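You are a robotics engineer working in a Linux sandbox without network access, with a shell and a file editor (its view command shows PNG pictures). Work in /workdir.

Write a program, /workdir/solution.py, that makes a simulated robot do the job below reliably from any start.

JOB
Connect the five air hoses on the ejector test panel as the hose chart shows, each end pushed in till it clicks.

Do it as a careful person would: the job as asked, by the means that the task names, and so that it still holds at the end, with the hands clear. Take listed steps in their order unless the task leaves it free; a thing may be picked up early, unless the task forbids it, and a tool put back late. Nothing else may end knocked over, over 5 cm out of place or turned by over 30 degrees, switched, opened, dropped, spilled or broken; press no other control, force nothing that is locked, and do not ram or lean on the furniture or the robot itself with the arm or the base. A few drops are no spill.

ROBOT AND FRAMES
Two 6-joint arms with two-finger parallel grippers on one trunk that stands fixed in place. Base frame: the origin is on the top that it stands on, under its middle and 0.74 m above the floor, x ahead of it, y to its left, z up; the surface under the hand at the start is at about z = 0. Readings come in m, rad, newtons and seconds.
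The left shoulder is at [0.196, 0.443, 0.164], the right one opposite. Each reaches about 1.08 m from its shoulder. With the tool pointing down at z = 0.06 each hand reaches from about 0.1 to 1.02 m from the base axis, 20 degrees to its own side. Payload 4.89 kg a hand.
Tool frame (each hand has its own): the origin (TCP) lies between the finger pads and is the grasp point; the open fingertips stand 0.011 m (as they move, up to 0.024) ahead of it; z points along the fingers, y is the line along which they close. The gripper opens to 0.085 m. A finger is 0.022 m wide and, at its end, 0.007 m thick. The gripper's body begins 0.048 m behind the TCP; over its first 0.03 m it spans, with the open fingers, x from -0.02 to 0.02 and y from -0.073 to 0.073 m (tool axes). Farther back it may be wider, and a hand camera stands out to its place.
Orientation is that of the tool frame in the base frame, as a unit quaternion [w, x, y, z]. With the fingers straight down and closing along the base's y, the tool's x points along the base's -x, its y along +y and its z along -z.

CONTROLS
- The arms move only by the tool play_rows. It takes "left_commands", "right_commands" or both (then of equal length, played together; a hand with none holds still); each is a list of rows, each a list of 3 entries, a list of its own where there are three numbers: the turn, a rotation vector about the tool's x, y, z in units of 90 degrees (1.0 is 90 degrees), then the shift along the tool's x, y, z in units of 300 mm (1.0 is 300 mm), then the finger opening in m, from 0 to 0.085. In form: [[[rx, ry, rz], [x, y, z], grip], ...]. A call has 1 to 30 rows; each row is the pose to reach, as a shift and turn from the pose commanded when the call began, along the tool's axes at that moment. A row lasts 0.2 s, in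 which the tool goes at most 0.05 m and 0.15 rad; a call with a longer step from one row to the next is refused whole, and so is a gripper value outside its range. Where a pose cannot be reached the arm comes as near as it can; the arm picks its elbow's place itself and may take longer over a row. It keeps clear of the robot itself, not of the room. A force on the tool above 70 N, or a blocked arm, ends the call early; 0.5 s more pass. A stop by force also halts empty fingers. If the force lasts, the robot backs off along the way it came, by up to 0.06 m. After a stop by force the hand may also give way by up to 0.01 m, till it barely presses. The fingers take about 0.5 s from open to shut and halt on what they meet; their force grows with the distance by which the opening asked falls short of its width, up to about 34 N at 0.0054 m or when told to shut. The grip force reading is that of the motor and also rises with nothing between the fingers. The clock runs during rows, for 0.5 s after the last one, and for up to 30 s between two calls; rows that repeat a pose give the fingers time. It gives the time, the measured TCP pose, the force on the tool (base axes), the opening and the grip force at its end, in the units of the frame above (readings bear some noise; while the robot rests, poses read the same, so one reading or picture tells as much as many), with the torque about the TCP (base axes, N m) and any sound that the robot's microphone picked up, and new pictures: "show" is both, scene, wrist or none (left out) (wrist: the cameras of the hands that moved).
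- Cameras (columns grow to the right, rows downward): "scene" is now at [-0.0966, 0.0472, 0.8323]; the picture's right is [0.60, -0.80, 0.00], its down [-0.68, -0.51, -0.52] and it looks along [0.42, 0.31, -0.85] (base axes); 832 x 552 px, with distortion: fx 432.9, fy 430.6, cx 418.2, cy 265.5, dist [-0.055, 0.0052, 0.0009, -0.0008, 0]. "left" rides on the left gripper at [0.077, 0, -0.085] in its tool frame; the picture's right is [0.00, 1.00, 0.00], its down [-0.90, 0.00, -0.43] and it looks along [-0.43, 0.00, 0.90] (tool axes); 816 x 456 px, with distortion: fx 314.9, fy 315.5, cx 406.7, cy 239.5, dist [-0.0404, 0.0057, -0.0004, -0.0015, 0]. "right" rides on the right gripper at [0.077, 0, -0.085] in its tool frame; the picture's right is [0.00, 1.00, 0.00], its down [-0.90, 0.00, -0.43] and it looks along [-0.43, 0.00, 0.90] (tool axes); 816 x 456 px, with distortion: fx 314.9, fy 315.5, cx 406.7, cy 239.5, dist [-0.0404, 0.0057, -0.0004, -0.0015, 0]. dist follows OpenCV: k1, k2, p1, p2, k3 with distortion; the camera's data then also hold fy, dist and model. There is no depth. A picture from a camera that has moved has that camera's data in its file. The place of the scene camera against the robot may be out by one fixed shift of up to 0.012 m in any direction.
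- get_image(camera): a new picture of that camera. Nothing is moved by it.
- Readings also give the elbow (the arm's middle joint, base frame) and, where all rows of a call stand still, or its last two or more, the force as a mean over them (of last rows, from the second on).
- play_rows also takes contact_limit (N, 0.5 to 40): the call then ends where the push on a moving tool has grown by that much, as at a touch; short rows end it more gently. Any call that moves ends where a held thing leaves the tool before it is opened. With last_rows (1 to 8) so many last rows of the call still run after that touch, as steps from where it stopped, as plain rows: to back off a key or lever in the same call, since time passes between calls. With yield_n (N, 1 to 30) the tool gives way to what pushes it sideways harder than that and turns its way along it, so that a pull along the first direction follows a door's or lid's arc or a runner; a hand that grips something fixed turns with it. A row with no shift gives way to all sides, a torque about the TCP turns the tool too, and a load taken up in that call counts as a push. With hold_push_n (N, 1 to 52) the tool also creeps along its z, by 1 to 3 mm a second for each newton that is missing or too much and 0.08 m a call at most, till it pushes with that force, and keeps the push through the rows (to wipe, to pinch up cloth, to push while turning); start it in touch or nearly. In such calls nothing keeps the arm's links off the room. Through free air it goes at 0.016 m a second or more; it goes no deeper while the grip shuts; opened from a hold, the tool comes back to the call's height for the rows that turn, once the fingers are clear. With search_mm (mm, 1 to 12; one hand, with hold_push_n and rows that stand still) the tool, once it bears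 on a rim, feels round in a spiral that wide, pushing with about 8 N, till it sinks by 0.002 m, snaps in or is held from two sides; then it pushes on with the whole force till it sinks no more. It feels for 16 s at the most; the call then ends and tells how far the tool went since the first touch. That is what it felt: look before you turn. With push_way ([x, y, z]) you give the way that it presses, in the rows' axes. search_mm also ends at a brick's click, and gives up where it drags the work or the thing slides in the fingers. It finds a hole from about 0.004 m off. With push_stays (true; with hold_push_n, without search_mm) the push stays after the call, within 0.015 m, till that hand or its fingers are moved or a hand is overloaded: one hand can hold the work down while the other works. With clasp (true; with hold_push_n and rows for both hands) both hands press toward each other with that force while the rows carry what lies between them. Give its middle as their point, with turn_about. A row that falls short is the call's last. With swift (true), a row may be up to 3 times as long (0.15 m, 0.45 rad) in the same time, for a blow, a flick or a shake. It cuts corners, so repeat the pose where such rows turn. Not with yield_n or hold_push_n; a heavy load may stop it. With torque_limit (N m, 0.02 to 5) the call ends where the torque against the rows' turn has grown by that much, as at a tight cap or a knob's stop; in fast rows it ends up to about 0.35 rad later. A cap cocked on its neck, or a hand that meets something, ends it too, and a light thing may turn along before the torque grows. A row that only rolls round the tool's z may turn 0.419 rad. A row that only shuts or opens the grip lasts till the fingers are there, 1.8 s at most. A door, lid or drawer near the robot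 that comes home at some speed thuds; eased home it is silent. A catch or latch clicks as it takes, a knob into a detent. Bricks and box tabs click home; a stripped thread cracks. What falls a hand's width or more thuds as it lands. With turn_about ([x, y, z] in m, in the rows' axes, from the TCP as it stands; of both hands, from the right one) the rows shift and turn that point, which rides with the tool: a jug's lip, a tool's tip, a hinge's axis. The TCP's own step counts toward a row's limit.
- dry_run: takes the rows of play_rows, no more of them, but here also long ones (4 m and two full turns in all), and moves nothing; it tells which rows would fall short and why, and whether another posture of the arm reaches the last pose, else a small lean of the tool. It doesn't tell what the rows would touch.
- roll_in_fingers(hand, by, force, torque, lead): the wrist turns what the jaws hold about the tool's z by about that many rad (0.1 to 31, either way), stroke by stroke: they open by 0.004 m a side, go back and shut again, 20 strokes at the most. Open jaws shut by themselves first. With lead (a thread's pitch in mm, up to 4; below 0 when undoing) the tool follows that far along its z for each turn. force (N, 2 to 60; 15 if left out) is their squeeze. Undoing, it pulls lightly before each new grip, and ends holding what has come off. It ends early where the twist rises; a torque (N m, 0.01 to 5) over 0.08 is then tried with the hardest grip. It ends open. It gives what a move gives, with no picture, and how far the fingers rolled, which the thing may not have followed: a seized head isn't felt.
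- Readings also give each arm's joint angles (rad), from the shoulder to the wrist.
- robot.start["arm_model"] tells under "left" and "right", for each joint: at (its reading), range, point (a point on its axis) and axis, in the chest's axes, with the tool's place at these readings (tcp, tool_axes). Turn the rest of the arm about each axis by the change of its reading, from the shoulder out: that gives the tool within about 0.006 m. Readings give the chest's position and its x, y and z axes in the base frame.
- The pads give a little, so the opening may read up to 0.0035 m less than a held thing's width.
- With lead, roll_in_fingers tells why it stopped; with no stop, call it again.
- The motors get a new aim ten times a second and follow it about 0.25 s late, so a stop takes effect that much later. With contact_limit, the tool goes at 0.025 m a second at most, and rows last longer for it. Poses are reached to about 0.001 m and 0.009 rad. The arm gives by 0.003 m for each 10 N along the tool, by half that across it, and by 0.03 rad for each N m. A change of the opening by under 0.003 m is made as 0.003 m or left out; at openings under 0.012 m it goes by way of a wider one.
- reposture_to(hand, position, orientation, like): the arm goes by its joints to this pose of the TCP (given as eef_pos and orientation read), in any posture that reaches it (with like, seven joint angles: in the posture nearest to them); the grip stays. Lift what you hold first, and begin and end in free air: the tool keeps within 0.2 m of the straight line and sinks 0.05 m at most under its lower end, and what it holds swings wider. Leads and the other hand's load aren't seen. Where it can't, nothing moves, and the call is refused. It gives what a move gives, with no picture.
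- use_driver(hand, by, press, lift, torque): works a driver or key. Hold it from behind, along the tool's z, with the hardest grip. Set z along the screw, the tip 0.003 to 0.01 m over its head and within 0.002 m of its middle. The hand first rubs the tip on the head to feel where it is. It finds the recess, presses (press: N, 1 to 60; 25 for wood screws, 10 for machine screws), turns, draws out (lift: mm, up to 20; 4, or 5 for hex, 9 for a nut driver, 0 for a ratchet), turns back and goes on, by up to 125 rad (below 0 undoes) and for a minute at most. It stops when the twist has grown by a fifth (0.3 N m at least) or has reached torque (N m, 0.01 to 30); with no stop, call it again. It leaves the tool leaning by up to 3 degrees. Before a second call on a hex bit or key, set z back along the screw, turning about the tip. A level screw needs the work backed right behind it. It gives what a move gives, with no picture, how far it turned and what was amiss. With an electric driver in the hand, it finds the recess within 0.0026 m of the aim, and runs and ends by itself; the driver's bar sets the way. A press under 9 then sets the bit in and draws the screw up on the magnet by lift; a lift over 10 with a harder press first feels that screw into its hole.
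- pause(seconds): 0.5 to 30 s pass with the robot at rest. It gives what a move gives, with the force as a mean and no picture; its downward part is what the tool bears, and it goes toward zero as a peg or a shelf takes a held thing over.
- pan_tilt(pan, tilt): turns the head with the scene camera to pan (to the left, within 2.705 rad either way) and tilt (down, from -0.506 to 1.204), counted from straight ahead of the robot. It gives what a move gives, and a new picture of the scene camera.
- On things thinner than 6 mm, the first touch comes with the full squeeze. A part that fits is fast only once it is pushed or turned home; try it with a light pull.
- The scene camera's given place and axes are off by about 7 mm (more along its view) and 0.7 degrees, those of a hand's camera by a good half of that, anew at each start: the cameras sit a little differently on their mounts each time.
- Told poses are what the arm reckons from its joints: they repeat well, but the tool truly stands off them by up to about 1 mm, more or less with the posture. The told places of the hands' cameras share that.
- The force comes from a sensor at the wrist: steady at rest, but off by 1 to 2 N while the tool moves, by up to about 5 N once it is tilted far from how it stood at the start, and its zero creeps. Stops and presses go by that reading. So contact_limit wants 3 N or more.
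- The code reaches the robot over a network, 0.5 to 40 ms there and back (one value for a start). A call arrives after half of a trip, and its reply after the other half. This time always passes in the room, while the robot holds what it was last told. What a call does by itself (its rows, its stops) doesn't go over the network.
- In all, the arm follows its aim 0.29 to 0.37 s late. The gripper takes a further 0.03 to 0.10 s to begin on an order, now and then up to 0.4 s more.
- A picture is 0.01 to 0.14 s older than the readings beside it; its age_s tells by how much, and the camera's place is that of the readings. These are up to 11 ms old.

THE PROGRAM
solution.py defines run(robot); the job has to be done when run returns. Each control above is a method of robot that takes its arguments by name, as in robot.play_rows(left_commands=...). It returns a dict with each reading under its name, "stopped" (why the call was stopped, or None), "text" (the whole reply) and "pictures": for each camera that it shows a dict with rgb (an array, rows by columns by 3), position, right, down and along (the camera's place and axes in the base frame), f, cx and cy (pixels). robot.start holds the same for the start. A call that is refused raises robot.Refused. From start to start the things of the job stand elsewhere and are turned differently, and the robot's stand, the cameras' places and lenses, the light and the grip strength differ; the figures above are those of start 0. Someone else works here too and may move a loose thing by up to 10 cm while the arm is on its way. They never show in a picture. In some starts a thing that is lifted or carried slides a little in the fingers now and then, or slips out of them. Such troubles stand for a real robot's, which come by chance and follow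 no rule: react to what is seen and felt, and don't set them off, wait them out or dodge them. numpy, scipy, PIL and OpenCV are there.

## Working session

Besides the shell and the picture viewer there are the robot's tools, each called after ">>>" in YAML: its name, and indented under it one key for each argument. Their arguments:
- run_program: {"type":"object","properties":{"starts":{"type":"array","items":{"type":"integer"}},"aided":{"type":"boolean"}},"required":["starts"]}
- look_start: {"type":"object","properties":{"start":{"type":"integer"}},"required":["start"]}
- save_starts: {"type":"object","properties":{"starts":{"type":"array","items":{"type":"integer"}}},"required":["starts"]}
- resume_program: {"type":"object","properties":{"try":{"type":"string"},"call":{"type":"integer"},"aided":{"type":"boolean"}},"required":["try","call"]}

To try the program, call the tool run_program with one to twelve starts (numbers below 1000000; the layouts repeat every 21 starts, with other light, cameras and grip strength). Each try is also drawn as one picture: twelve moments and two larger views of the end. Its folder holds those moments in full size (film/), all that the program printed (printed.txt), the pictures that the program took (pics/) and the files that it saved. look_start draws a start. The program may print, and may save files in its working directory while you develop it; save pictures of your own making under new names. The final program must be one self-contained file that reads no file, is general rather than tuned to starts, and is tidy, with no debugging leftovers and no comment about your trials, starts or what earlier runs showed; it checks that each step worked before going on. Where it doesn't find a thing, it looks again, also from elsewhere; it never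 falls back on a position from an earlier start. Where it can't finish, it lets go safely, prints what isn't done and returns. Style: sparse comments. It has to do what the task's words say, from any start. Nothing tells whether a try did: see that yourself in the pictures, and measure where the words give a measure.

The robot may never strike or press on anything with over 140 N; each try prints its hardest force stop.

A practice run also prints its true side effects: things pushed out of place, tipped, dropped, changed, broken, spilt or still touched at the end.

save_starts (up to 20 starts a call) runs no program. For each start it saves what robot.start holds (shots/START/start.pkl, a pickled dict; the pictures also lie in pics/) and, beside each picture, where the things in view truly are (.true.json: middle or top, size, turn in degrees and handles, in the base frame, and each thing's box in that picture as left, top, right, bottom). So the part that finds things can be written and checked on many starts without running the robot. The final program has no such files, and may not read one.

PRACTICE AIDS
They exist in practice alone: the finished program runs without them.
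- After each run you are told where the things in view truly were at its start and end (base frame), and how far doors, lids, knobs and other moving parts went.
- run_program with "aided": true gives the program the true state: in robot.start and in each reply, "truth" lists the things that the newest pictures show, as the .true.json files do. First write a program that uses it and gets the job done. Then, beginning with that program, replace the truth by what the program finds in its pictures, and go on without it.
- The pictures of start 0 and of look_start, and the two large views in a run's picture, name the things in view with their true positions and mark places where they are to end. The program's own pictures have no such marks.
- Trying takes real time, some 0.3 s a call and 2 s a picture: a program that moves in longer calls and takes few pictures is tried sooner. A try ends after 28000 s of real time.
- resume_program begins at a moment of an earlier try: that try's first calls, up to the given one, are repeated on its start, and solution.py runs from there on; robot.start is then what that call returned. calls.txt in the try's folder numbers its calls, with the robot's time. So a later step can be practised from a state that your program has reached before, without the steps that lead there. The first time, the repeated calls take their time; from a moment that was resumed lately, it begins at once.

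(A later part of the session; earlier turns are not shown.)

```bash
cd /workdir; cat src/e_plan.py
```

```text
# ---------------------------------------------------------------- planning

# How an end lies in the hand: its centre in the tool's frame, and its lean from the tool's z.
Hold = collections.namedtuple("Hold", "centre lean")
Grip = collections.namedtuple("Grip", "cost p R back opening hold roll depth skew")
LEANS, CROSS_LEANS, DEPTHS = (0.61, 0.785, 0.96), (1.27, 1.57, 1.85), (0.0095, 0.0076, 0.0057)
LOOSE, STANDOFF = 0.026, 0.035
AZIMUTHS = np.arange(36) * np.pi / 18 - np.pi
JOINT_WEIGHTS = np.array([1.5, 1.5, 1.0, 1.0, 1.0, 0.6])


def tool_axes(axis, side, lean):
    """The hand leans from a sleeve's axis toward side."""
    c, s = np.cos(lean)[..., None], np.sin(lean)[..., None]
    return axes(axis * s + side * c, axis * c - side * s)


def held_axis(hold):
    return np.array([np.sin(hold.lean), 0, np.cos(hold.lean)])


def upright(hold, tip, way):
    """The tool pose that stands a held end on tip, with the hand leaning toward azimuth way."""
    side = heading(np.asarray(way, float))
    R = tool_axes(np.broadcast_to(-UP, side.shape), side, np.float64(hold.lean))
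    return tip + TIP * UP - R @ hold.centre, R


def plugged_end(room, port, colour):
    return End(colour, room.port(port) + (TIP - HOME_DEPTH) * UP, -UP)


def seated_arch(room, hose):
    return arch(*(plugged_end(room, port, hose.colour) for port in hose.ports), 60)


def fellow(hose, port):
    return hose.ports[hose.ports[0] == port]


def next_hoses(room, hoses):
    """The like hoses nearest the robot; but those on the right go last if one of them would pen the shoulder in."""
    middles = {hose: np.mean([PORTS[port] for port in hose.ports], 0) for hose in hoses}
    penned = any(room.with_hose(seated_arch(room, hose)).swing_limit > -1.5 for hose in hoses)
    ranks = {hose: (penned and y < 0, round(x, 2), hose.colour) for hose, (x, y, _) in middles.items()}
    return [hose for hose in hoses if ranks[hose] == min(ranks.values())]


def grip_pose(end, side, lean, depth, skew):
    """The tool pose whose lower pad corners reach depth past the sleeve's axis."""
    lean, skew = np.asarray(lean), np.asarray(skew)
    depth = depth + 2 * FINGER_HALF * np.minimum(np.cos(lean), 0)
    side = across(side, end.axis)
    axis = end.axis * np.cos(skew)[..., None] + np.cross(side, end.axis) * np.sin(skew)[..., None]
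    R = tool_axes(axis, side, lean)
    corner = FRONT - 0.0005 - 2 * FINGER_HALF * np.sin(lean) - MIDDLE
    p = end.centre + MIDDLE * end.axis + axis * corner[..., None] - side * depth[..., None]
    p = p - R @ [-FINGER_HALF, 0, FINGERTIP]
    return p, R, ((end.centre + MIDDLE * (end.axis - axis) - p)[..., None, :] @ R)[..., 0, :]


def tightness(spare):
    return np.where(spare < 0, np.inf, np.maximum(1 - spare / 0.012, 0) ** 2)


def grips(room, end, hoses, leans=LEANS):
    """The ways to take an end, cheapest first. Those with CROSS_LEANS can carry it but not plug it in."""
    top = across(UP + [1e-3, 0, 0], end.axis)
    flat = abs(end.axis[2]) < 0.3
    found = []
    for skew in (0.0, 0.2, -0.2, 0.4, -0.4, 0.6, -0.6) if flat else (0.0,):
        roll, lean, depth, steep = (v.ravel() for v in np.meshgrid(
            [0.0] if skew else np.arange(24) * np.pi / 12, leans, DEPTHS, [0.0, 0.7]))
        side = top * np.cos(roll)[:, None] + np.cross(end.axis, top) * np.sin(roll)[:, None]
        p, R, centre = grip_pose(end, side, lean, depth, np.full(len(roll), skew))
        back = side * np.cos(steep)[:, None] - end.axis * np.sin(steep)[:, None]
        opening = LOOSE + 0.028 * abs(np.tan(skew))
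        pads = p[:, 2] + (R[:, 2] @ hand_balls(opening)[:12, :3].T).min(1) - room.origin[2]
        cost = (4 * abs(skew) + 150 * (DEPTHS[0] - depth) + 0.3 * steep
                + np.where(lean > LEANS[-1], 2.8 + np.abs(np.cos(lean)), 0.8 * (lean - LEANS[0]))
                + 900 * (1 - back[:, 2]) * np.maximum(0.009 - pads, 0))
        for away in (0, 0.45 * STANDOFF, STANDOFF):
            ok = np.isfinite(cost)
            q = inverse(p[ok] + away * back[ok], R[ok])
            cost[ok] += 0.5 * tightness(room.clearance(q, opening)) + 120 * room.brushing(q, opening, hoses)
        found += [Grip(cost[k], p[k], R[k], back[k], opening, Hold(centre[k], lean[k]), side[k], depth[k], skew)
                  for k in np.flatnonzero(np.isfinite(cost))]
    return sorted(found, key=lambda grip: grip.cost)


def posture_cost(room, q, opening, hoses):
    return 0.5 * tightness(room.clearance(q, opening)) + 2500 * room.brushing(q, opening, hoses) ** 2


def retreat(way, toward):
    """Two shifts that take the hand off a plugged end, and out from under a hose that runs toward that azimuth."""
    beside = wrap(way - toward)
    swerve = np.sign(beside) * np.maximum(1.65 - np.abs(beside), 0)
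    first = 0.014 * heading(way + np.clip(swerve, -0.25, 0.25))
    return first, first + 0.018 * heading(way + swerve) + 0.012 * np.maximum(1 - 3 * np.abs(swerve), 0)[..., None] * UP


def exits(room, p, R, opening, height):
    """Yields ways up to height, best first: a step aside, out from under any hose, and a straight rise."""
    least = np.clip(room.clearance(inverse(p, R), opening), -0.02, 0) - 0.001
    slants = np.vstack([0 * UP, circle(0.25, 8), circle(0.6, 8)])

    def lines(start, shifts, n):
        points = start + shifts[:, None] * np.linspace(0, 1, n)[:, None]
        q = inverse(points, np.broadcast_to(R, points.shape[:2] + (3, 3)))
        free = np.logical_and.accumulate(room.clearance(q, opening) >= least, 1).sum(1)
        return points, free, room.brushing(q, opening)

    def way(step, pressed):
        points, free, brush = lines(p + step, (UP + slants) * (height - p[2]), 20)
        costs = 1 - free / 20 + 120 * brush.mean(1) + 0.15 * norm(slants)
        k = costs.argmin()
        return costs[k] + 4 * norm(step) + 30 * pressed, step, points[k, free[k] - 1] if free[k] else points[0, 5]

    ways = [way(0 * UP, 0)]
    if ways[0][0] < 0.1:
        yield [(ways.pop()[2], R)]
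    steps = np.vstack([circle(0.02, 12), circle(0.04, 12)])
    ways += [way(step, brush.max() - brush[0]) for step, _, free, brush in zip(steps, *lines(p, steps, 7)) if free == 7]
    while ways:
        cost, step, top = min(ways, key=lambda way: way[0])
        log('   exit', cost, step, top - p - step)  #dev
        yield [(p + step, R), (top, R)]
        ways = [way for way in ways if norm(way[1] - step) > 0.015]


def seat_costs(room, port, hold, hoses, toward):
    """The cost of pushing a held end into a port, for each of AZIMUTHS."""
    p, R = upright(hold, room.port(port) - HOME_DEPTH * UP, AZIMUTHS)
    return sum(weight * posture_cost(room, inverse(p + shift, R), LOOSE - 0.002, hoses) for shift, weight in (
        (0 * UP, 1.0), (0.03 * UP, 0.3), (0.06 * UP, 0.2), (retreat(AZIMUTHS, toward)[1], 0.5)))


def fence(room, root, tips, hoses):
    """How nearly a hose that arches from root to each of tips meets other hoses."""
    spokes = root + (tips - root)[..., None, :] * np.linspace(0.15, 1, 12)[:, None]
    flat = [points[points[:, 2] > 0.05] * [1, 1, 0] for points in hoses]
    return np.maximum(1 - room.to_hoses(spokes * [1, 1, 0], flat).min(-1) / 0.025, 0)


def strain(p, R, hold, pivot):
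    """How tightly the hand draws a hose that sits in the port at pivot, and winds it round a finger."""
    axis = held_axis(hold)
    run = ((pivot + 0.059 * UP - p)[..., None, :] @ R)[..., 0, :] - hold.centre - (FERRULE - 0.03) * axis
    wound = np.arctan2(np.abs(run[..., 1]), run @ np.cross(axis, [0, 1, 0])) - np.pi / 2
    wound = np.maximum(wound, 0) * np.where(run @ axis < 0, norm(np.cross(unit(run), axis)), 1)
    return 3 * wound ** 2 + 20 * (wound > 1.15) + 200 * np.maximum(norm(run) + 0.012 * wound - 0.16, 0)


class Carry:
    """A map of the ways in which the free end of a hose that sits in first can be brought over its port."""

    def __init__(self, room, hose, first, lean):
        self.room, self.pivot = room, room.port(first)
        self.hoses = [points for other, points in room.hoses.items() if other != hose]
        port, penned = fellow(hose, first), room.with_hose(seated_arch(room, hose))
        hold = Hold(grip_pose(End("", 0 * UP, -UP), [1.0, 0, 0], lean, DEPTHS[0], 0.0)[2], lean)
        offset = (room.port(port) - self.pivot)[:2]
        out, radius, way = np.meshgrid(azimuth(offset) + AZIMUTHS, norm(offset) + [-0.03, 0, 0.025, 0.05], AZIMUTHS,
                                       indexing="ij")
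        tips = self.pivot * [1, 1, 0] + radius[..., None] * heading(out) + 0.085 * UP
        poses = upright(hold, tips, way)
        q, cost = inverse(*poses), strain(*poses, hold, self.pivot)
        ok = np.isfinite(q[..., 0]) & (cost < 20)
        cost += 8 * fence(room, self.pivot, tips[:, :, :1], self.hoses) + 800 * np.maximum(0.012 - room.to_panel(tips), 0)
        cost[ok] += posture_cost(penned, q[ok], 0.014, self.hoses)
        cost[~ok] = np.inf
        # The swing round the pivot is unrolled to three quarters of a turn each way.
        steps = np.arange(-27, 28)
        nodes = np.arange(len(steps) * cost[0].size).reshape(len(steps), *cost[0].shape)
        cost, self.q = cost[(steps + 18) % 36].ravel(), q[(steps + 18) % 36].reshape(-1, 6)
        self.out = np.repeat(azimuth(offset) + steps * np.pi / 18, nodes[0].size)
        edges = []
        for step in list(itertools.product((1, 0, -1), repeat=3))[:13]:
            a, b = (v[max(step[0], 0):, max(step[1], 0):4 + min(step[1], 0)].ravel()
                    for v in (nodes, np.roll(nodes, step, (0, 1, 2))))
            weight = norm(np.array(step)) * (0.03 + 0.08 * (cost[a] + cost[b]))
            edges.append(np.c_[a, b, weight][(weight < np.inf) & (np.abs(self.q[a] - self.q[b]).max(1) < 0.6)])
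        a, b, weight = np.vstack(edges).T
        graph = coo_matrix((weight, (a.astype(int), b.astype(int))), (len(cost), len(cost)))
        seat = seat_costs(penned, port, hold, self.hoses, azimuth(-offset)) + cost[nodes[27, 1]] * 0.5
        self.goals = nodes[27, 1][seat < np.inf]
        self.costs, self.toward = dijkstra(graph, False, self.goals, True)
        self.costs += seat[seat < np.inf, None]

    def entries(self, end, grip):
        """A few good (cost, joint angles after the lift, goal, node) for a grip."""
        q, out = inverse(grip.p + 0.02 * UP, grip.R), azimuth(end.centre - self.pivot)
        nodes = np.flatnonzero((np.abs(wrap(self.out - out)) < 0.4) & np.isfinite(self.costs).any(0))
        if np.isnan(q).any() or not len(nodes):
            return []
        # A hose stays free of twist if its end turns twice as far as it swings.
        turn = (self.q[self.goals] - q) @ [-1, 0, 0, 0, 0, 1]
        swing = self.out[self.goals, None] - self.out[nodes] + wrap(self.out[nodes] - out)
        strains = strain(*forward(np.linspace(q, self.q[nodes], 8)), grip.hold, self.pivot)
        costs = (self.costs[:, nodes] + 0.12 * (turn[:, None] - 2 * swing) ** 2
                 + 0.25 * (np.abs(self.q[nodes] - q) ** 1.5) @ JOINT_WEIGHTS
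                 + strains.max(0) - np.minimum(strains[0], 2))
        return [(costs[:, k].min(), q, costs[:, k].argmin(), nodes[k]) for k in np.argsort(costs.min(0))[:18:6]]

    def lift_cost(self, q, node, hold):
        path = np.linspace(q, self.q[node], 12)
        p, R = forward(path)
        tips = p + R @ (hold.centre + TIP * held_axis(hold))
        return (posture_cost(self.room, path[1:], 0.014, self.hoses).max()
                + 300 * np.maximum(0.003 - np.minimum(self.room.to_panel(tips), tips[:, 2]), 0).max())

    def path(self, q, goal, node):
        nodes = [node]
        while nodes[-1] != self.goals[goal]:
            nodes.append(self.toward[goal, nodes[-1]])
        return list(zip(*forward(np.vstack([np.linspace(q, self.q[node], 12)[:-1], self.q[nodes]]))))


def plan_second(room, end, carries, hoses, shunned=(), tries=40):
    """The cheapest (cost, grip, path) that brings a free end over its port, or None."""
    options, seen = [], set()
    for grip in grips(room, end, hoses):
        kind = (*np.round(grip.roll, 2), grip.hold.lean, grip.skew)
        if grip.hold.lean in carries and kind not in seen and len(seen) < tries:
            seen.add(kind)
            extra = grip.cost + 1.5 * sum(grip.roll @ roll > 0.85 for roll in shunned)
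            options += [(cost + extra, grip, *rest) for cost, *rest in carries[grip.hold.lean].entries(end, grip)]
    best = (np.inf,)
    for cost, grip, q, goal, node in sorted(options, key=lambda option: option[0])[:tries]:
        if cost < best[0]:
            cost += carries[grip.hold.lean].lift_cost(q, node, grip.hold)
        if cost < best[0]:
            best = (cost, grip, carries[grip.hold.lean].path(q, goal, node))
    return best if best[0] < np.inf else None


def hanging_end(root, out):
    """Where the free end comes to rest when the other one stands upright as root."""
    way = heading(np.float64(out))
    return End(root.colour, root.centre * [1, 1, 0] + 0.174 * way + 0.018 * UP, 0.5 * way - 0.866 * UP)


def hanging_hose(root, out):
    free = hanging_end(root, out)
    return np.vstack([arch(root, free, 60), free.centre + np.outer([REAR, MIDDLE, FRONT], free.axis)])


def landing_costs(room, hose, first):
    """For each of AZIMUTHS, the cost of going on from a hose that hangs that way out of first."""
    root, carries = plugged_end(room, first, hose.colour), {LEANS[0]: Carry(room, hose, first, LEANS[0])}
    others, costs = carries[LEANS[0]].hoses, []
    sweep = links(np.linspace([-1.7, 0, 2, 2, 1.6, 0], [0.4, 0, 2, 2, 1.6, 0], 8))
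    for out in AZIMUTHS:
        free, points = hanging_end(root, out), hanging_hose(root, out)
        cost = (2 * np.clip(1 - room.to_panel(points[-12:] + 0.01 * UP).min() / 0.02, 0, 1.5)
                + 2 * np.clip(1 - room.to_walls(points).min() / 0.04, 0, 2)
                + 2 * np.clip(0.3 - to_upper_arm(points[20:], sweep).min() / 0.04, 0, 2)
                + 6 * fence(room, root.centre, free.centre, others))
        plan = plan_second(room, free, carries, others + [points[:45]], tries=5) if cost < 7 else None
        costs.append(cost + 0.7 * min(plan[0] if plan else 10, 10))
    return ndimage.gaussian_filter1d(np.array(costs), 1.2, mode="wrap")


def first_costs(room, colour, landings, hold, flop):
    """The cost of each (port, index in AZIMUTHS) for a first end whose hose flops by flop from straight ahead."""
    costs, outs, hoses = {}, AZIMUTHS + np.pi + flop, list(room.hoses.values())
    for port, landing in landings.items():
        root = plugged_end(room, port, colour)
        cost = seat_costs(room, port, hold, hoses, outs) + np.interp(outs, AZIMUTHS, landing, period=2 * np.pi)
        hose = root.centre + turned_about(hanging_hose(root, 0)[20::6] - root.centre, outs)
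        for height in (0, 0.1, 0.2):
            q = inverse(*upright(hold, room.port(port) + height * UP, AZIMUTHS))
            cost += posture_cost(room, q, 0.014, hoses) + 1.5 * np.clip(
                1 - to_upper_arm(hose + height * UP, links(np.nan_to_num(q))).min(1) / 0.04, 0, 2)
        costs.update({(port, k): cost[k] for k in np.flatnonzero(np.isfinite(cost))})
    return costs


def viewpoints(room, points, distance, count, near, floor, steepness=0.6, axis=None):
    """Tool poses near the joint angles given that see points from different sides."""
    target, outward = points.mean(0), directions(260)
    outward = outward[outward[:, 2] > steepness]
    eyes = target + distance * outward
    lines = points[:, None] + unit(eyes[:, None] - points)[:, :, None] * np.linspace(0.008, 0.16, 16)[:, None]
    open_ = (np.minimum(room.to_panel(lines, plugs=False), room.to_walls(lines) + 0.025) > 0.002).all(-1)
    which, spin = np.divmod(np.arange(12 * len(eyes)), 12)
    p, R = camera_pose(eyes[which], target, heading(spin * np.pi / 6), above=0.22)
    seen = (points - eyes[which, None]) @ R @ rotation([0, -CAMERA_LEAN, 0])
    column, row = np.abs(seen[..., 1]) / seen[..., 2], -seen[..., 0] / seen[..., 2]
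    framed = (seen[..., 2] > 0.05) & (column < 1.1) & (np.abs(row + 0.03) < 0.62) & (row < np.maximum(
        0.02, 0.7 * (column - 0.3)))
    q = inverse(p, R)
    cost = 5 * (1 - (framed & open_[which]).mean(1)) + 0.3 * np.abs(q - near) @ JOINT_WEIGHTS
    if axis is not None:
        cost += 2 * (outward[which] @ axis) ** 4 + 20 * np.maximum(
            0.008 - room.to_hoses(lines[:, :, 3:]).min((1, 2)), 0)[which]
    ok = np.flatnonzero(np.isfinite(cost) & (p[:, 2] > floor))
    ok = ok[room.clearance(q[ok], LOOSE) > 0.005]
    for opening in (0.0, LOOSE, LOOSE + 0.025):
        ok = ok[room.brushing(q[ok], opening, shoulder=False) == 0]
    cost[ok] += 300 * room.shouldering(np.linspace(near[0], q[ok, 0], 8)).max(0)
    poses = []
    while len(ok) and len(poses) < count:
        k = ok[cost[ok].argmin()]
        poses.append((p[k], R[k]))
        apart = outward[which] @ outward[which[k]]
        cost += 0.25 * np.abs(q - q[k]) @ JOINT_WEIGHTS
        ok = ok[apart[ok] < np.cos(0.55)]
    return poses
```

```bash
cd /workdir; sed -n 1,345p src/f_job.py
```

```text
# ---------------------------------------------------------------- measuring what is held

FLOPS = np.radians(np.arange(-140, 141, 2))


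def sight_port(views, guess):
    """Where the pictures put a port's mouth."""
    A, b = np.eye(3), guess.copy()
    for view in views:
        pixel = find_bore(view, guess, 0.003)
        if pixel is not None:
            ray = view.rays(pixel)[0]
            weight = 12 * (np.eye(3) - np.outer(ray, ray))
            A, b = A + weight, b + weight @ view.eye
    return np.linalg.solve(A, b)


def sight_hold(view, hold, colour):
    """The hold, corrected if the sleeve's edges show that it has slid in the fingers."""
    (p, R), axis, sideways = view.pose, held_axis(hold), np.eye(3)[1]
    side, shifts = np.cross(sideways, axis), np.arange(-0.01, 0.01, 0.0001)
    metal = np.sqrt(view.gray + 5) if colour == "black" else (
        np.sqrt(view.rgb.min(2) + 5.0) - 0.5 * view.stain(colour) / np.sqrt(view.gray + 20))
    metal = cv2.GaussianBlur(metal, (0, 0), 0.6)
    marks = hold.centre + np.array([[FRONT - 0.0003, 0.0062], [REAR, 0.0043], [FERRULE, 0.0041]]) @ [axis, side]
    steps = []
    for mark, half, sign in zip(marks, (0.0015, 0.0035, 0.0025), (1, -1, 1)):
        points = mark + shifts[:, None, None] * axis + np.outer(np.linspace(-half, half, 9), sideways)
        steps.append(np.maximum(sign * np.gradient(sample(metal, view.project(p + points @ R.T), 0.0).mean(1)), 0))
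    match = ndimage.maximum_filter1d(steps, 15).prod(0)
    if match.max() < 0.005:
        return hold
    steps = np.array(steps) * (np.abs(shifts - shifts[match > 0.98 * match.max()].mean()) < 0.0013)
    weights = np.maximum(steps - 0.6 * steps.max(1, keepdims=True), 0) + 1e-12
    slid = weights @ shifts / weights.sum(1)
    normals = np.cross(sideways, marks + np.outer(slid, axis) - R.T @ (view.eye - p))[::2]
    along, aside = np.linalg.solve(normals @ np.c_[axis, side], normals @ axis * slid[::2]) - 0.0005
    log('   sight', 1000 * along, 1000 * aside, 1000 * (slid[1] - slid[2]), match.max())  #dev
    if not 0.0001 < slid[1] - slid[2] < 0.0011:
        return hold
    return hold._replace(centre=hold.centre + along * (abs(along) > 0.0012) * axis
                         + aside * (abs(aside) > 0.0023) * side)


def flop_scores(view, end):
    """For each of FLOPS, how much the far end of the held hose seems to hang that way."""
    R, covered = view.pose[1], cv2.dilate(view.hand.astype(np.float32), np.ones((13, 13)))
    out, reach, drop = np.meshgrid(azimuth(-R[:, 0]) + FLOPS, np.arange(0.14, 0.181, 0.01),
                                   np.arange(0.02, 0.091, 0.005), indexing="ij")
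    centres = end.centre + reach[..., None] * heading(out) - drop[..., None] * UP
    axis = 0.45 * heading(out) - 0.893 * UP
    frame = np.stack([axis, unit(np.cross(axis, centres - view.eye))], -2)

    def share(along, aside):
        points = centres[..., None, :] + np.array(list(itertools.product(along, aside))) @ frame
        hidden = (np.abs(unit(points - view.eye) @ R[:, 1]) < 0.11) | (sample(covered, view.project(points)) > 0)
        shown = np.where(hidden, np.nan, view.shows(end.colour, points))
        return np.nansum(shown, -1) / np.maximum(np.isfinite(shown).sum(-1), 1), np.isfinite(shown).mean(-1)

    body, seen = share(np.linspace(-0.014, 0.005, 5), [-0.004, 0, 0.004])
    flanks = [share(np.linspace(-0.025, 0.005, 5), [aside])[0] for aside in (-0.013, 0.013)]
    tail = np.max([share([-0.032, -0.04, -0.048], [aside])[0] for aside in (-0.004, 0, 0.004)], 0)
    score = np.maximum(body + 0.3 * tail - np.maximum(*flanks) - 0.5 * share([0.016, 0.022], [-0.006, 0.006])[0],
                       0.5 * body)
    score = (np.where(seen > 0.45, score, 0.7 - 0.06 * FLOPS[:, None, None] ** 2)
             - 0.08 * ((drop - 0.051) / 0.025) ** 2 - 0.08 * ((reach - 0.167) / 0.02) ** 2)
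    # The near part of the hose already bends toward the same side.
    gap = np.linspace(-0.006, 0.006, 25)
    profile = sample(view.stain(end.colour), view.project(end.centre - 0.047 * end.axis + np.outer(gap, R[:, 1])))
    bend = 210 * gap[ndimage.uniform_filter1d(profile, 7, mode="nearest").argmax()]
    # Far to the side only the middle of the hose is in the picture.
    root = End(end.colour, 0.069 * UP, -UP)
    middle = end.centre + turned_about(hanging_hose(root, 0)[25:48] - root.centre, out[:, 0, 0])
    off = sample(ndimage.distance_transform_edt(~view.mask(end.colour)), view.project(middle))
    met = (off * view.depth(middle) / view.f < 0.012) & np.isfinite(view.shows(end.colour, middle))
    far = np.clip(4 * (np.abs(FLOPS) - 1.5), 0, 1) * (bend * np.sign(FLOPS) > 0.4) * np.minimum(met.sum(1) / 6, 1)
    return score.max((1, 2)) + 0.35 * far - np.clip(0.5 * np.abs(np.clip(FLOPS, -1.3, 1.3) - bend) - 0.2, 0, 0.4)


# ---------------------------------------------------------------- the job

LOOKOUTS = ((0.3, 0.41, 0.36), (0.3, 0.3, 0.4), (0.26, 0.5, 0.4))
CALIBRATION = (((-0.02, 0.17, 0.28), (-0.02, 0.06, 0), (0.7, -0.7, 0)), ((0.09, 0, 0.24), (-0.05, 0, 0.05), (0, -1, 0)),
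               ((-0.04, 0, 0.22), (-0.04, 0, 0), (1, 0.3, 0)), ((-0.02, -0.17, 0.28), (-0.02, -0.06, 0), (0.3, 1, 0)))
CHART_EYES, CHART_MIDDLE = ((0.03, -0.04, 0.36), (0.02, -0.1, 0.39), (0.05, 0.08, 0.38)), (0.26, 0, 0.12)
LEFT_REST, RIGHT_REST = np.array([0.3, 0.0, 1.5, 1.5, np.pi / 2, 0.0]), np.array([0.5, -0.3, 0.32])
HIGH, CARRY, FIRM = 0.21, 0.33, 22.0
SEARCHES = ((-0.24, 0.24, 0.33), (-0.32, 0.0, 0.25), (0.0, 0.3, 0.25))
TURNING_PLACE = (0.1, -0.08, CARRY)
LAYING_PLACES = ((-0.13, -0.31, 0.014), (-0.07, -0.39, 0.014), (-0.1, -0.24, 0.014))
PECKS = sorted(itertools.product(np.arange(-3, 4) * 0.0022, np.arange(-1, 2) * 0.0018),
               key=lambda at: np.hypot(at[0] + 0.0008, 2.2 * at[1]))[:15]
SETBACKS_PER_HOSE, MOST_STEPS = 8, 70


class Setback(Exception):
    pass


def spread(x0, x1, y0, y1, z=0.01):
    return np.array([(x, y, z) for x in np.linspace(x0, x1, 5) for y in np.linspace(y0, y1, 4)])


def spots_on(end):
    return end.centre + np.outer([TIP, FRONT, MIDDLE, REAR, FERRULE - 0.01], end.axis)


def clutter(lying, end):
    """The points of hoses on the table, but for those of this end."""
    return lying[to_segment(lying, *(end.centre + np.outer([TIP, -0.05], end.axis))) > 0.0095]


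class Job:
    def __init__(self, robot):
        self.robot = robot
        self.arm = Arm(robot, Room(np.array(LOOKOUTS[0]) * [1, 1, 0] + [0.07, 0, 0]))
        self.hoses, self.latched = [], set()
        self.standoff, self.unloaded, self.hold, self.dropped = None, None, None, False
        self.shunned, self.tried = collections.defaultdict(list), collections.defaultdict(list)
        self.setbacks, self.snags = collections.Counter(), collections.Counter()
        self.laying_places = itertools.cycle(LAYING_PLACES)

    @property
    def room(self):
        return self.arm.room

    def tour(self, poses, floor):
        arm, views = self.arm, []
        for p, R in poses:
            if arm.travel(p, R, floor, hold=2):
                arm.idle.append((arm.pose[1], arm.force))
                views.append(arm.look())
        return views

    def survey(self, points, distance=0.33, count=3):
        self.rise(HIGH)
        return self.tour(viewpoints(self.room, points, distance, count, self.arm.joints, HIGH, 0.7), HIGH)

    def rise(self, height, limit=3.5):
        """Goes up, feeling for hoses on the way; False if every way is barred."""
        arm, start = self.arm, self.arm.aim
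        if start[0][2] > height - 0.005:
            return True
        for way in itertools.islice(exits(self.room, *start, arm.width, height), 4):
            if arm.play(chain([arm.aim, *way], 0.01, 0.1), contact_limit=limit):
                return True
            log('   rise barred', arm.pose[0], arm.force)  #dev
            back = way[:-1] if arm.pose[0][2] > start[0][2] + 0.002 else []
            arm.play(chain([arm.aim, *back, start], 0.01, 0.1), contact_limit=10)
        return False

    def park_right_arm(self):
        start = self.robot.start
        w, x, y, z = start["right_orientation"]
        shift = Rotation.from_quat([x, y, z, w]).inv().apply(RIGHT_REST - start["right_eef_pos"])
        self.robot.play_rows(right_commands=[[[0, 0, 0], (shift * t / 0.3).tolist(), 0.085]
                                             for t in np.linspace(0, 1, int(norm(shift) / 0.04) + 2)[1:]])

    def locate_panel(self):
        for eye in np.array(LOOKOUTS):
            views = self.tour([camera_pose(eye, eye * [1, 1, 0], [1, 0, 0])], 0.2)
            room = find_panel(views[0]) if views else None
            if room:
                self.arm.room = room
                views += self.tour([camera_pose(room.place(eye), room.place(at), away)
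                                    for eye, at, away in CALIBRATION], 0.15)
                fitted = calibrate(views, room)
                if fitted:
                    self.arm.mount, self.arm.room = fitted
                    log('ROOM', self.arm.mount, self.room.origin, self.room.yaw)  #dev
                    return
        raise Setback("the panel was not found")

    def study_chart(self):
        room = self.room
        for eye in CHART_EYES:
            for view in self.tour([camera_pose(room.place(eye), room.place(CHART_MIDDLE), [1, 0, 0.5], 0.15)], 0.2):
                self.hoses = read_chart(view, room) or []
            if self.hoses:
                log('CHART', self.hoses)  #dev
                return
        raise Setback("the chart could not be read")

    def loose_ends(self, views, colour):
        room = self.room
        plugs = [plugged_end(room, port, colour).centre for port in room.plugged]

        def loose(end):
            return all(norm(end.centre - plug) > 0.012 for plug in plugs) and room.to_hoses(end.centre) > 0.008

        ends = [self.settled(end) for end in find_ends(views, colour, room) if loose(end)]
        for end in list(ends) if len(ends) % 2 else ():
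            _, other, share = trace(views, end, room)
            log('  partner', share, other.centre, other.axis, versus(other))  #dev
            if (share > 0.85 and (judge(views, other) > 0.3).sum() >= 2 and loose(other)
                    and all(norm(other.centre - known.centre) > 0.012 for known in ends)):
                ends.append(self.settled(other, 3))
        for end in ends: log('  found', end.centre, end.axis, versus(end))  #dev
        return ends

    def settled(self, end, doubt=1):
        """Puts an end that seems to lie on the table exactly on it, and none below it."""
        table, slope = self.room.origin[2], end.axis[2]
        if abs(end.centre[2] - table - SLEEVE_R) < 0.0018 * doubt and abs(slope) < 0.05 * doubt ** 2:
            return End(end.colour, np.r_[end.centre[:2], table + SLEEVE_R], unit(end.axis * [1, 1, 0]))
        lowest = min(along * slope - radius * norm(end.axis[:2])
                     for along, radius in ((TIP - 0.0008, 0.002), (FRONT, SLEEVE_R), (CHAMFER, SLEEVE_R)))
        return end._replace(centre=np.r_[end.centre[:2], max(end.centre[2], table - lowest)])

    def refine(self, end, grip=None):
        """Measures an end from close by, in postures like that of the grip."""
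        near = inverse(grip.p, grip.R) if grip else self.arm.joints
        views = []
        for p, R in viewpoints(self.room, spots_on(end), 0.19, 4, near, end.centre[2] + 0.05, 0.4, end.axis):
            views += self.tour([(p, R)], min(p[2], HIGH))
            if len(views) < 2:
                continue
            for guess in itertools.chain([end], (other for other in find_ends(views, end.colour, self.room)
                                                 if norm(other.centre - end.centre) < 0.015)):
                fitted, shares = fit_end(views, fit_end(views, guess)[0])
                log('  refine', fitted.centre, fitted.axis, shares, versus(fitted))  #dev
                if sorted(shares)[-2] > 0.9 - 0.1 * len(views):
                    return self.settled(fitted), [view for view, share in zip(views, shares) if share > 0.5]
        raise Setback(f"the {end.colour} end is not where it was seen")

    def confirm(self, end, views):
        """A last look at an end, which may have crept or been moved."""
        view = self.arm.look()
        fitted, shares = fit_end(views + [view], end)
        log('  standoff', fitted.centre, fitted.axis, shares, versus(fitted))  #dev
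        if shares[-1] < 0.5:
            alone, (share,) = fit_end([view], fit_end([view], end)[0])
            log('  standoff alone', alone.centre, alone.axis, share, versus(alone))  #dev
            if share > max(0.6, shares[-1] + 0.2):
                shift = alone.centre - end.centre + MIDDLE * (alone.axis - end.axis)
                ray = unit(end.centre - view.eye)
                fitted, shares = end._replace(centre=end.centre + shift - ray * (shift @ ray)), [share]
        if shares[-1] < 0.3 or norm(fitted.centre - end.centre) > 0.006 or fitted.axis @ end.axis < 0.98:
            raise Setback(f"the {end.colour} end has moved")
        return self.settled(fitted)

    def take(self, end, grip, views):
        arm = self.arm
        log('  grip', grip.cost, grip.p, 'lean', grip.hold.lean, 'depth', grip.depth, 'skew', grip.skew, 'roll', grip.roll, 'back', grip.back)  #dev
        above = grip.p + STANDOFF * grip.back
        if not arm.travel(above, grip.R, min(above[2], 0.1), grip=grip.opening, hold=2):
            raise Setback(f"no way leads to the {end.colour} end")
        end = self.confirm(end, views)
        p, R, _ = grip_pose(end, grip.roll, grip.hold.lean, grip.depth, grip.skew)
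        self.standoff, self.unloaded = arm.aim, arm.load
        for opening in (grip.opening, grip.opening - 0.009):
            arm.move(p + 0.6 * STANDOFF * grip.back, R, step=0.01)
            if opening != arm.grip:
                arm.play([], grip=opening, hold=2)
            if arm.move(p, R, step=0.004, hold=2, contact_limit=5):
                arm.settle(p, R)
                break
            if norm(arm.pose[0] - p) < max(0.003, grip.depth - 0.0045):
                arm.move(arm.pose[0] + 0.0007 * grip.back, R, hold=1)
                break
        else:
            raise Setback(f"the fingers met something on their way to the {end.colour} end")
        p, R = arm.pose
        arm.play([], grip=0, hold=3)
        arm.trail.clear()
        log('  closed', arm.width, arm.reply['left_gripper_force'], arm.force, arm.pose[0] - p)  #dev
        if not self.holding():
            raise Setback(f"the fingers did not close on the {end.colour} sleeve")
        axis = R.T @ end.axis
        hold = Hold(None, np.arctan2(axis[0], axis[2]))
        middle = R.T @ (end.centre + MIDDLE * end.axis - p) * [1, 0, 1]
        self.hold = hold._replace(centre=middle - MIDDLE * held_axis(hold))
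        log('  hold', self.hold)  #dev
        arm.look(); log('   held', versus(self.held(end.colour)))  #dev

    def held(self, colour):
        p, R = self.arm.pose
        return End(colour, p + R @ self.hold.centre, R @ held_axis(self.hold))

    def holding(self):
        return 0.0113 < self.arm.width < 0.0142

    def check_grip(self):
        if not self.holding():
            self.dropped = True
            raise Setback("the end slipped out of the fingers")

    def choose_end(self, colour, side):
        """Searches the table, that side first, for the end that is best to take; gives it, a grip and what lies by."""
        room, options = self.room, []
        bands = [(0.16 * side, 0.38 * side), (-0.16 * side, -0.38 * side)]
        bands.insert(0 if self.dropped else 2, (-0.18, 0.18))
        for (x0, x1, distance), band in itertools.product(SEARCHES, bands):
            views = self.survey(room.place(spread(x0, x1, *band)), distance)
            lying = lying_hoses(views, room) if len(views) > 1 else None
            for end in self.loose_ends(views, colour) if len(views) > 1 else ():
                hoses = [clutter(lying, end), *room.hoses.values()]
                tries = sum(norm(end.centre - place) < 0.02 for place in self.shunned[colour])
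                options += [(grip.cost + 3 * tries + 20 * self.dropped * room.to_panel(end.centre), tries, end, grip, hoses)
                            for grip in grips(room, end, hoses, LEANS + CROSS_LEANS)[:1]]
            if any(tries < 2 for _, tries, *_ in options):
                break
        if not options:
            raise Setback(f"no {colour} hose was found within reach")
        return min(options, key=lambda option: option[0])[2:]

    def first_end(self, hoses):
        """Picks up a loose hose and plugs one end of it in, as one of these like hoses."""
        arm, colour = self.arm, hoses[0].colour
        end, grip, around = self.choose_end(colour, 1 if sum(PORTS[port][1] for port in hoses[0].ports) > 0 else -1)
        self.shunned[colour].append(end.centre)
        end, views = self.refine(end, grip)
        found = grips(self.room, end, around, LEANS + CROSS_LEANS)
        if not found:
            raise Setback(f"the {colour} end is out of reach")
        self.take(end, found[0], views)
        arm.move(arm.aim[0] + 0.02 * UP, step=0.02)
        if found[0].hold.lean in LEANS:
            self.plug_first(hoses, 7 + 1.5 * self.setbacks[hoses[0]])
        else:
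            self.lay_out(colour)

    def lay_out(self, colour):
        """Lays the held hose down in the open, where its ends are easy to take; gives the held end's place."""
        arm, room = self.arm, self.room
        place = room.place(next(self.laying_places))
        R = tool_axes(-room.R[:, 0], UP, self.hold.lean)
        p = place - R @ self.hold.centre
        if not (self.rise(CARRY + 0.05, 6) and arm.travel(p + room.R @ [0.13, 0, 0.35], R, CARRY, 0.7)
                and arm.travel(p, R, speed=0.4, hold=3)):
            raise Setback(f"the {colour} hose could not be laid out")
        self.check_grip()
        arm.play([], grip=LOOSE + 0.006, hold=3)
        self.standoff, self.dropped = None, False
        self.rise(HIGH)
        arm.play([], grip=LOOSE)
        return place

    def draw_out(self, hose, port, extra_cost):
        """Takes the end that stands in a port, sets it upright and draws it out; gives the way that the hand leans."""
        arm, room, own = self.arm, self.room, self.room.hoses[hose]
        end = plugged_end(room, port, hose.colour)
        found = grips(room, end, [own[norm(own - end.centre) > 0.06], *room.without(hose).hoses.values()])
```

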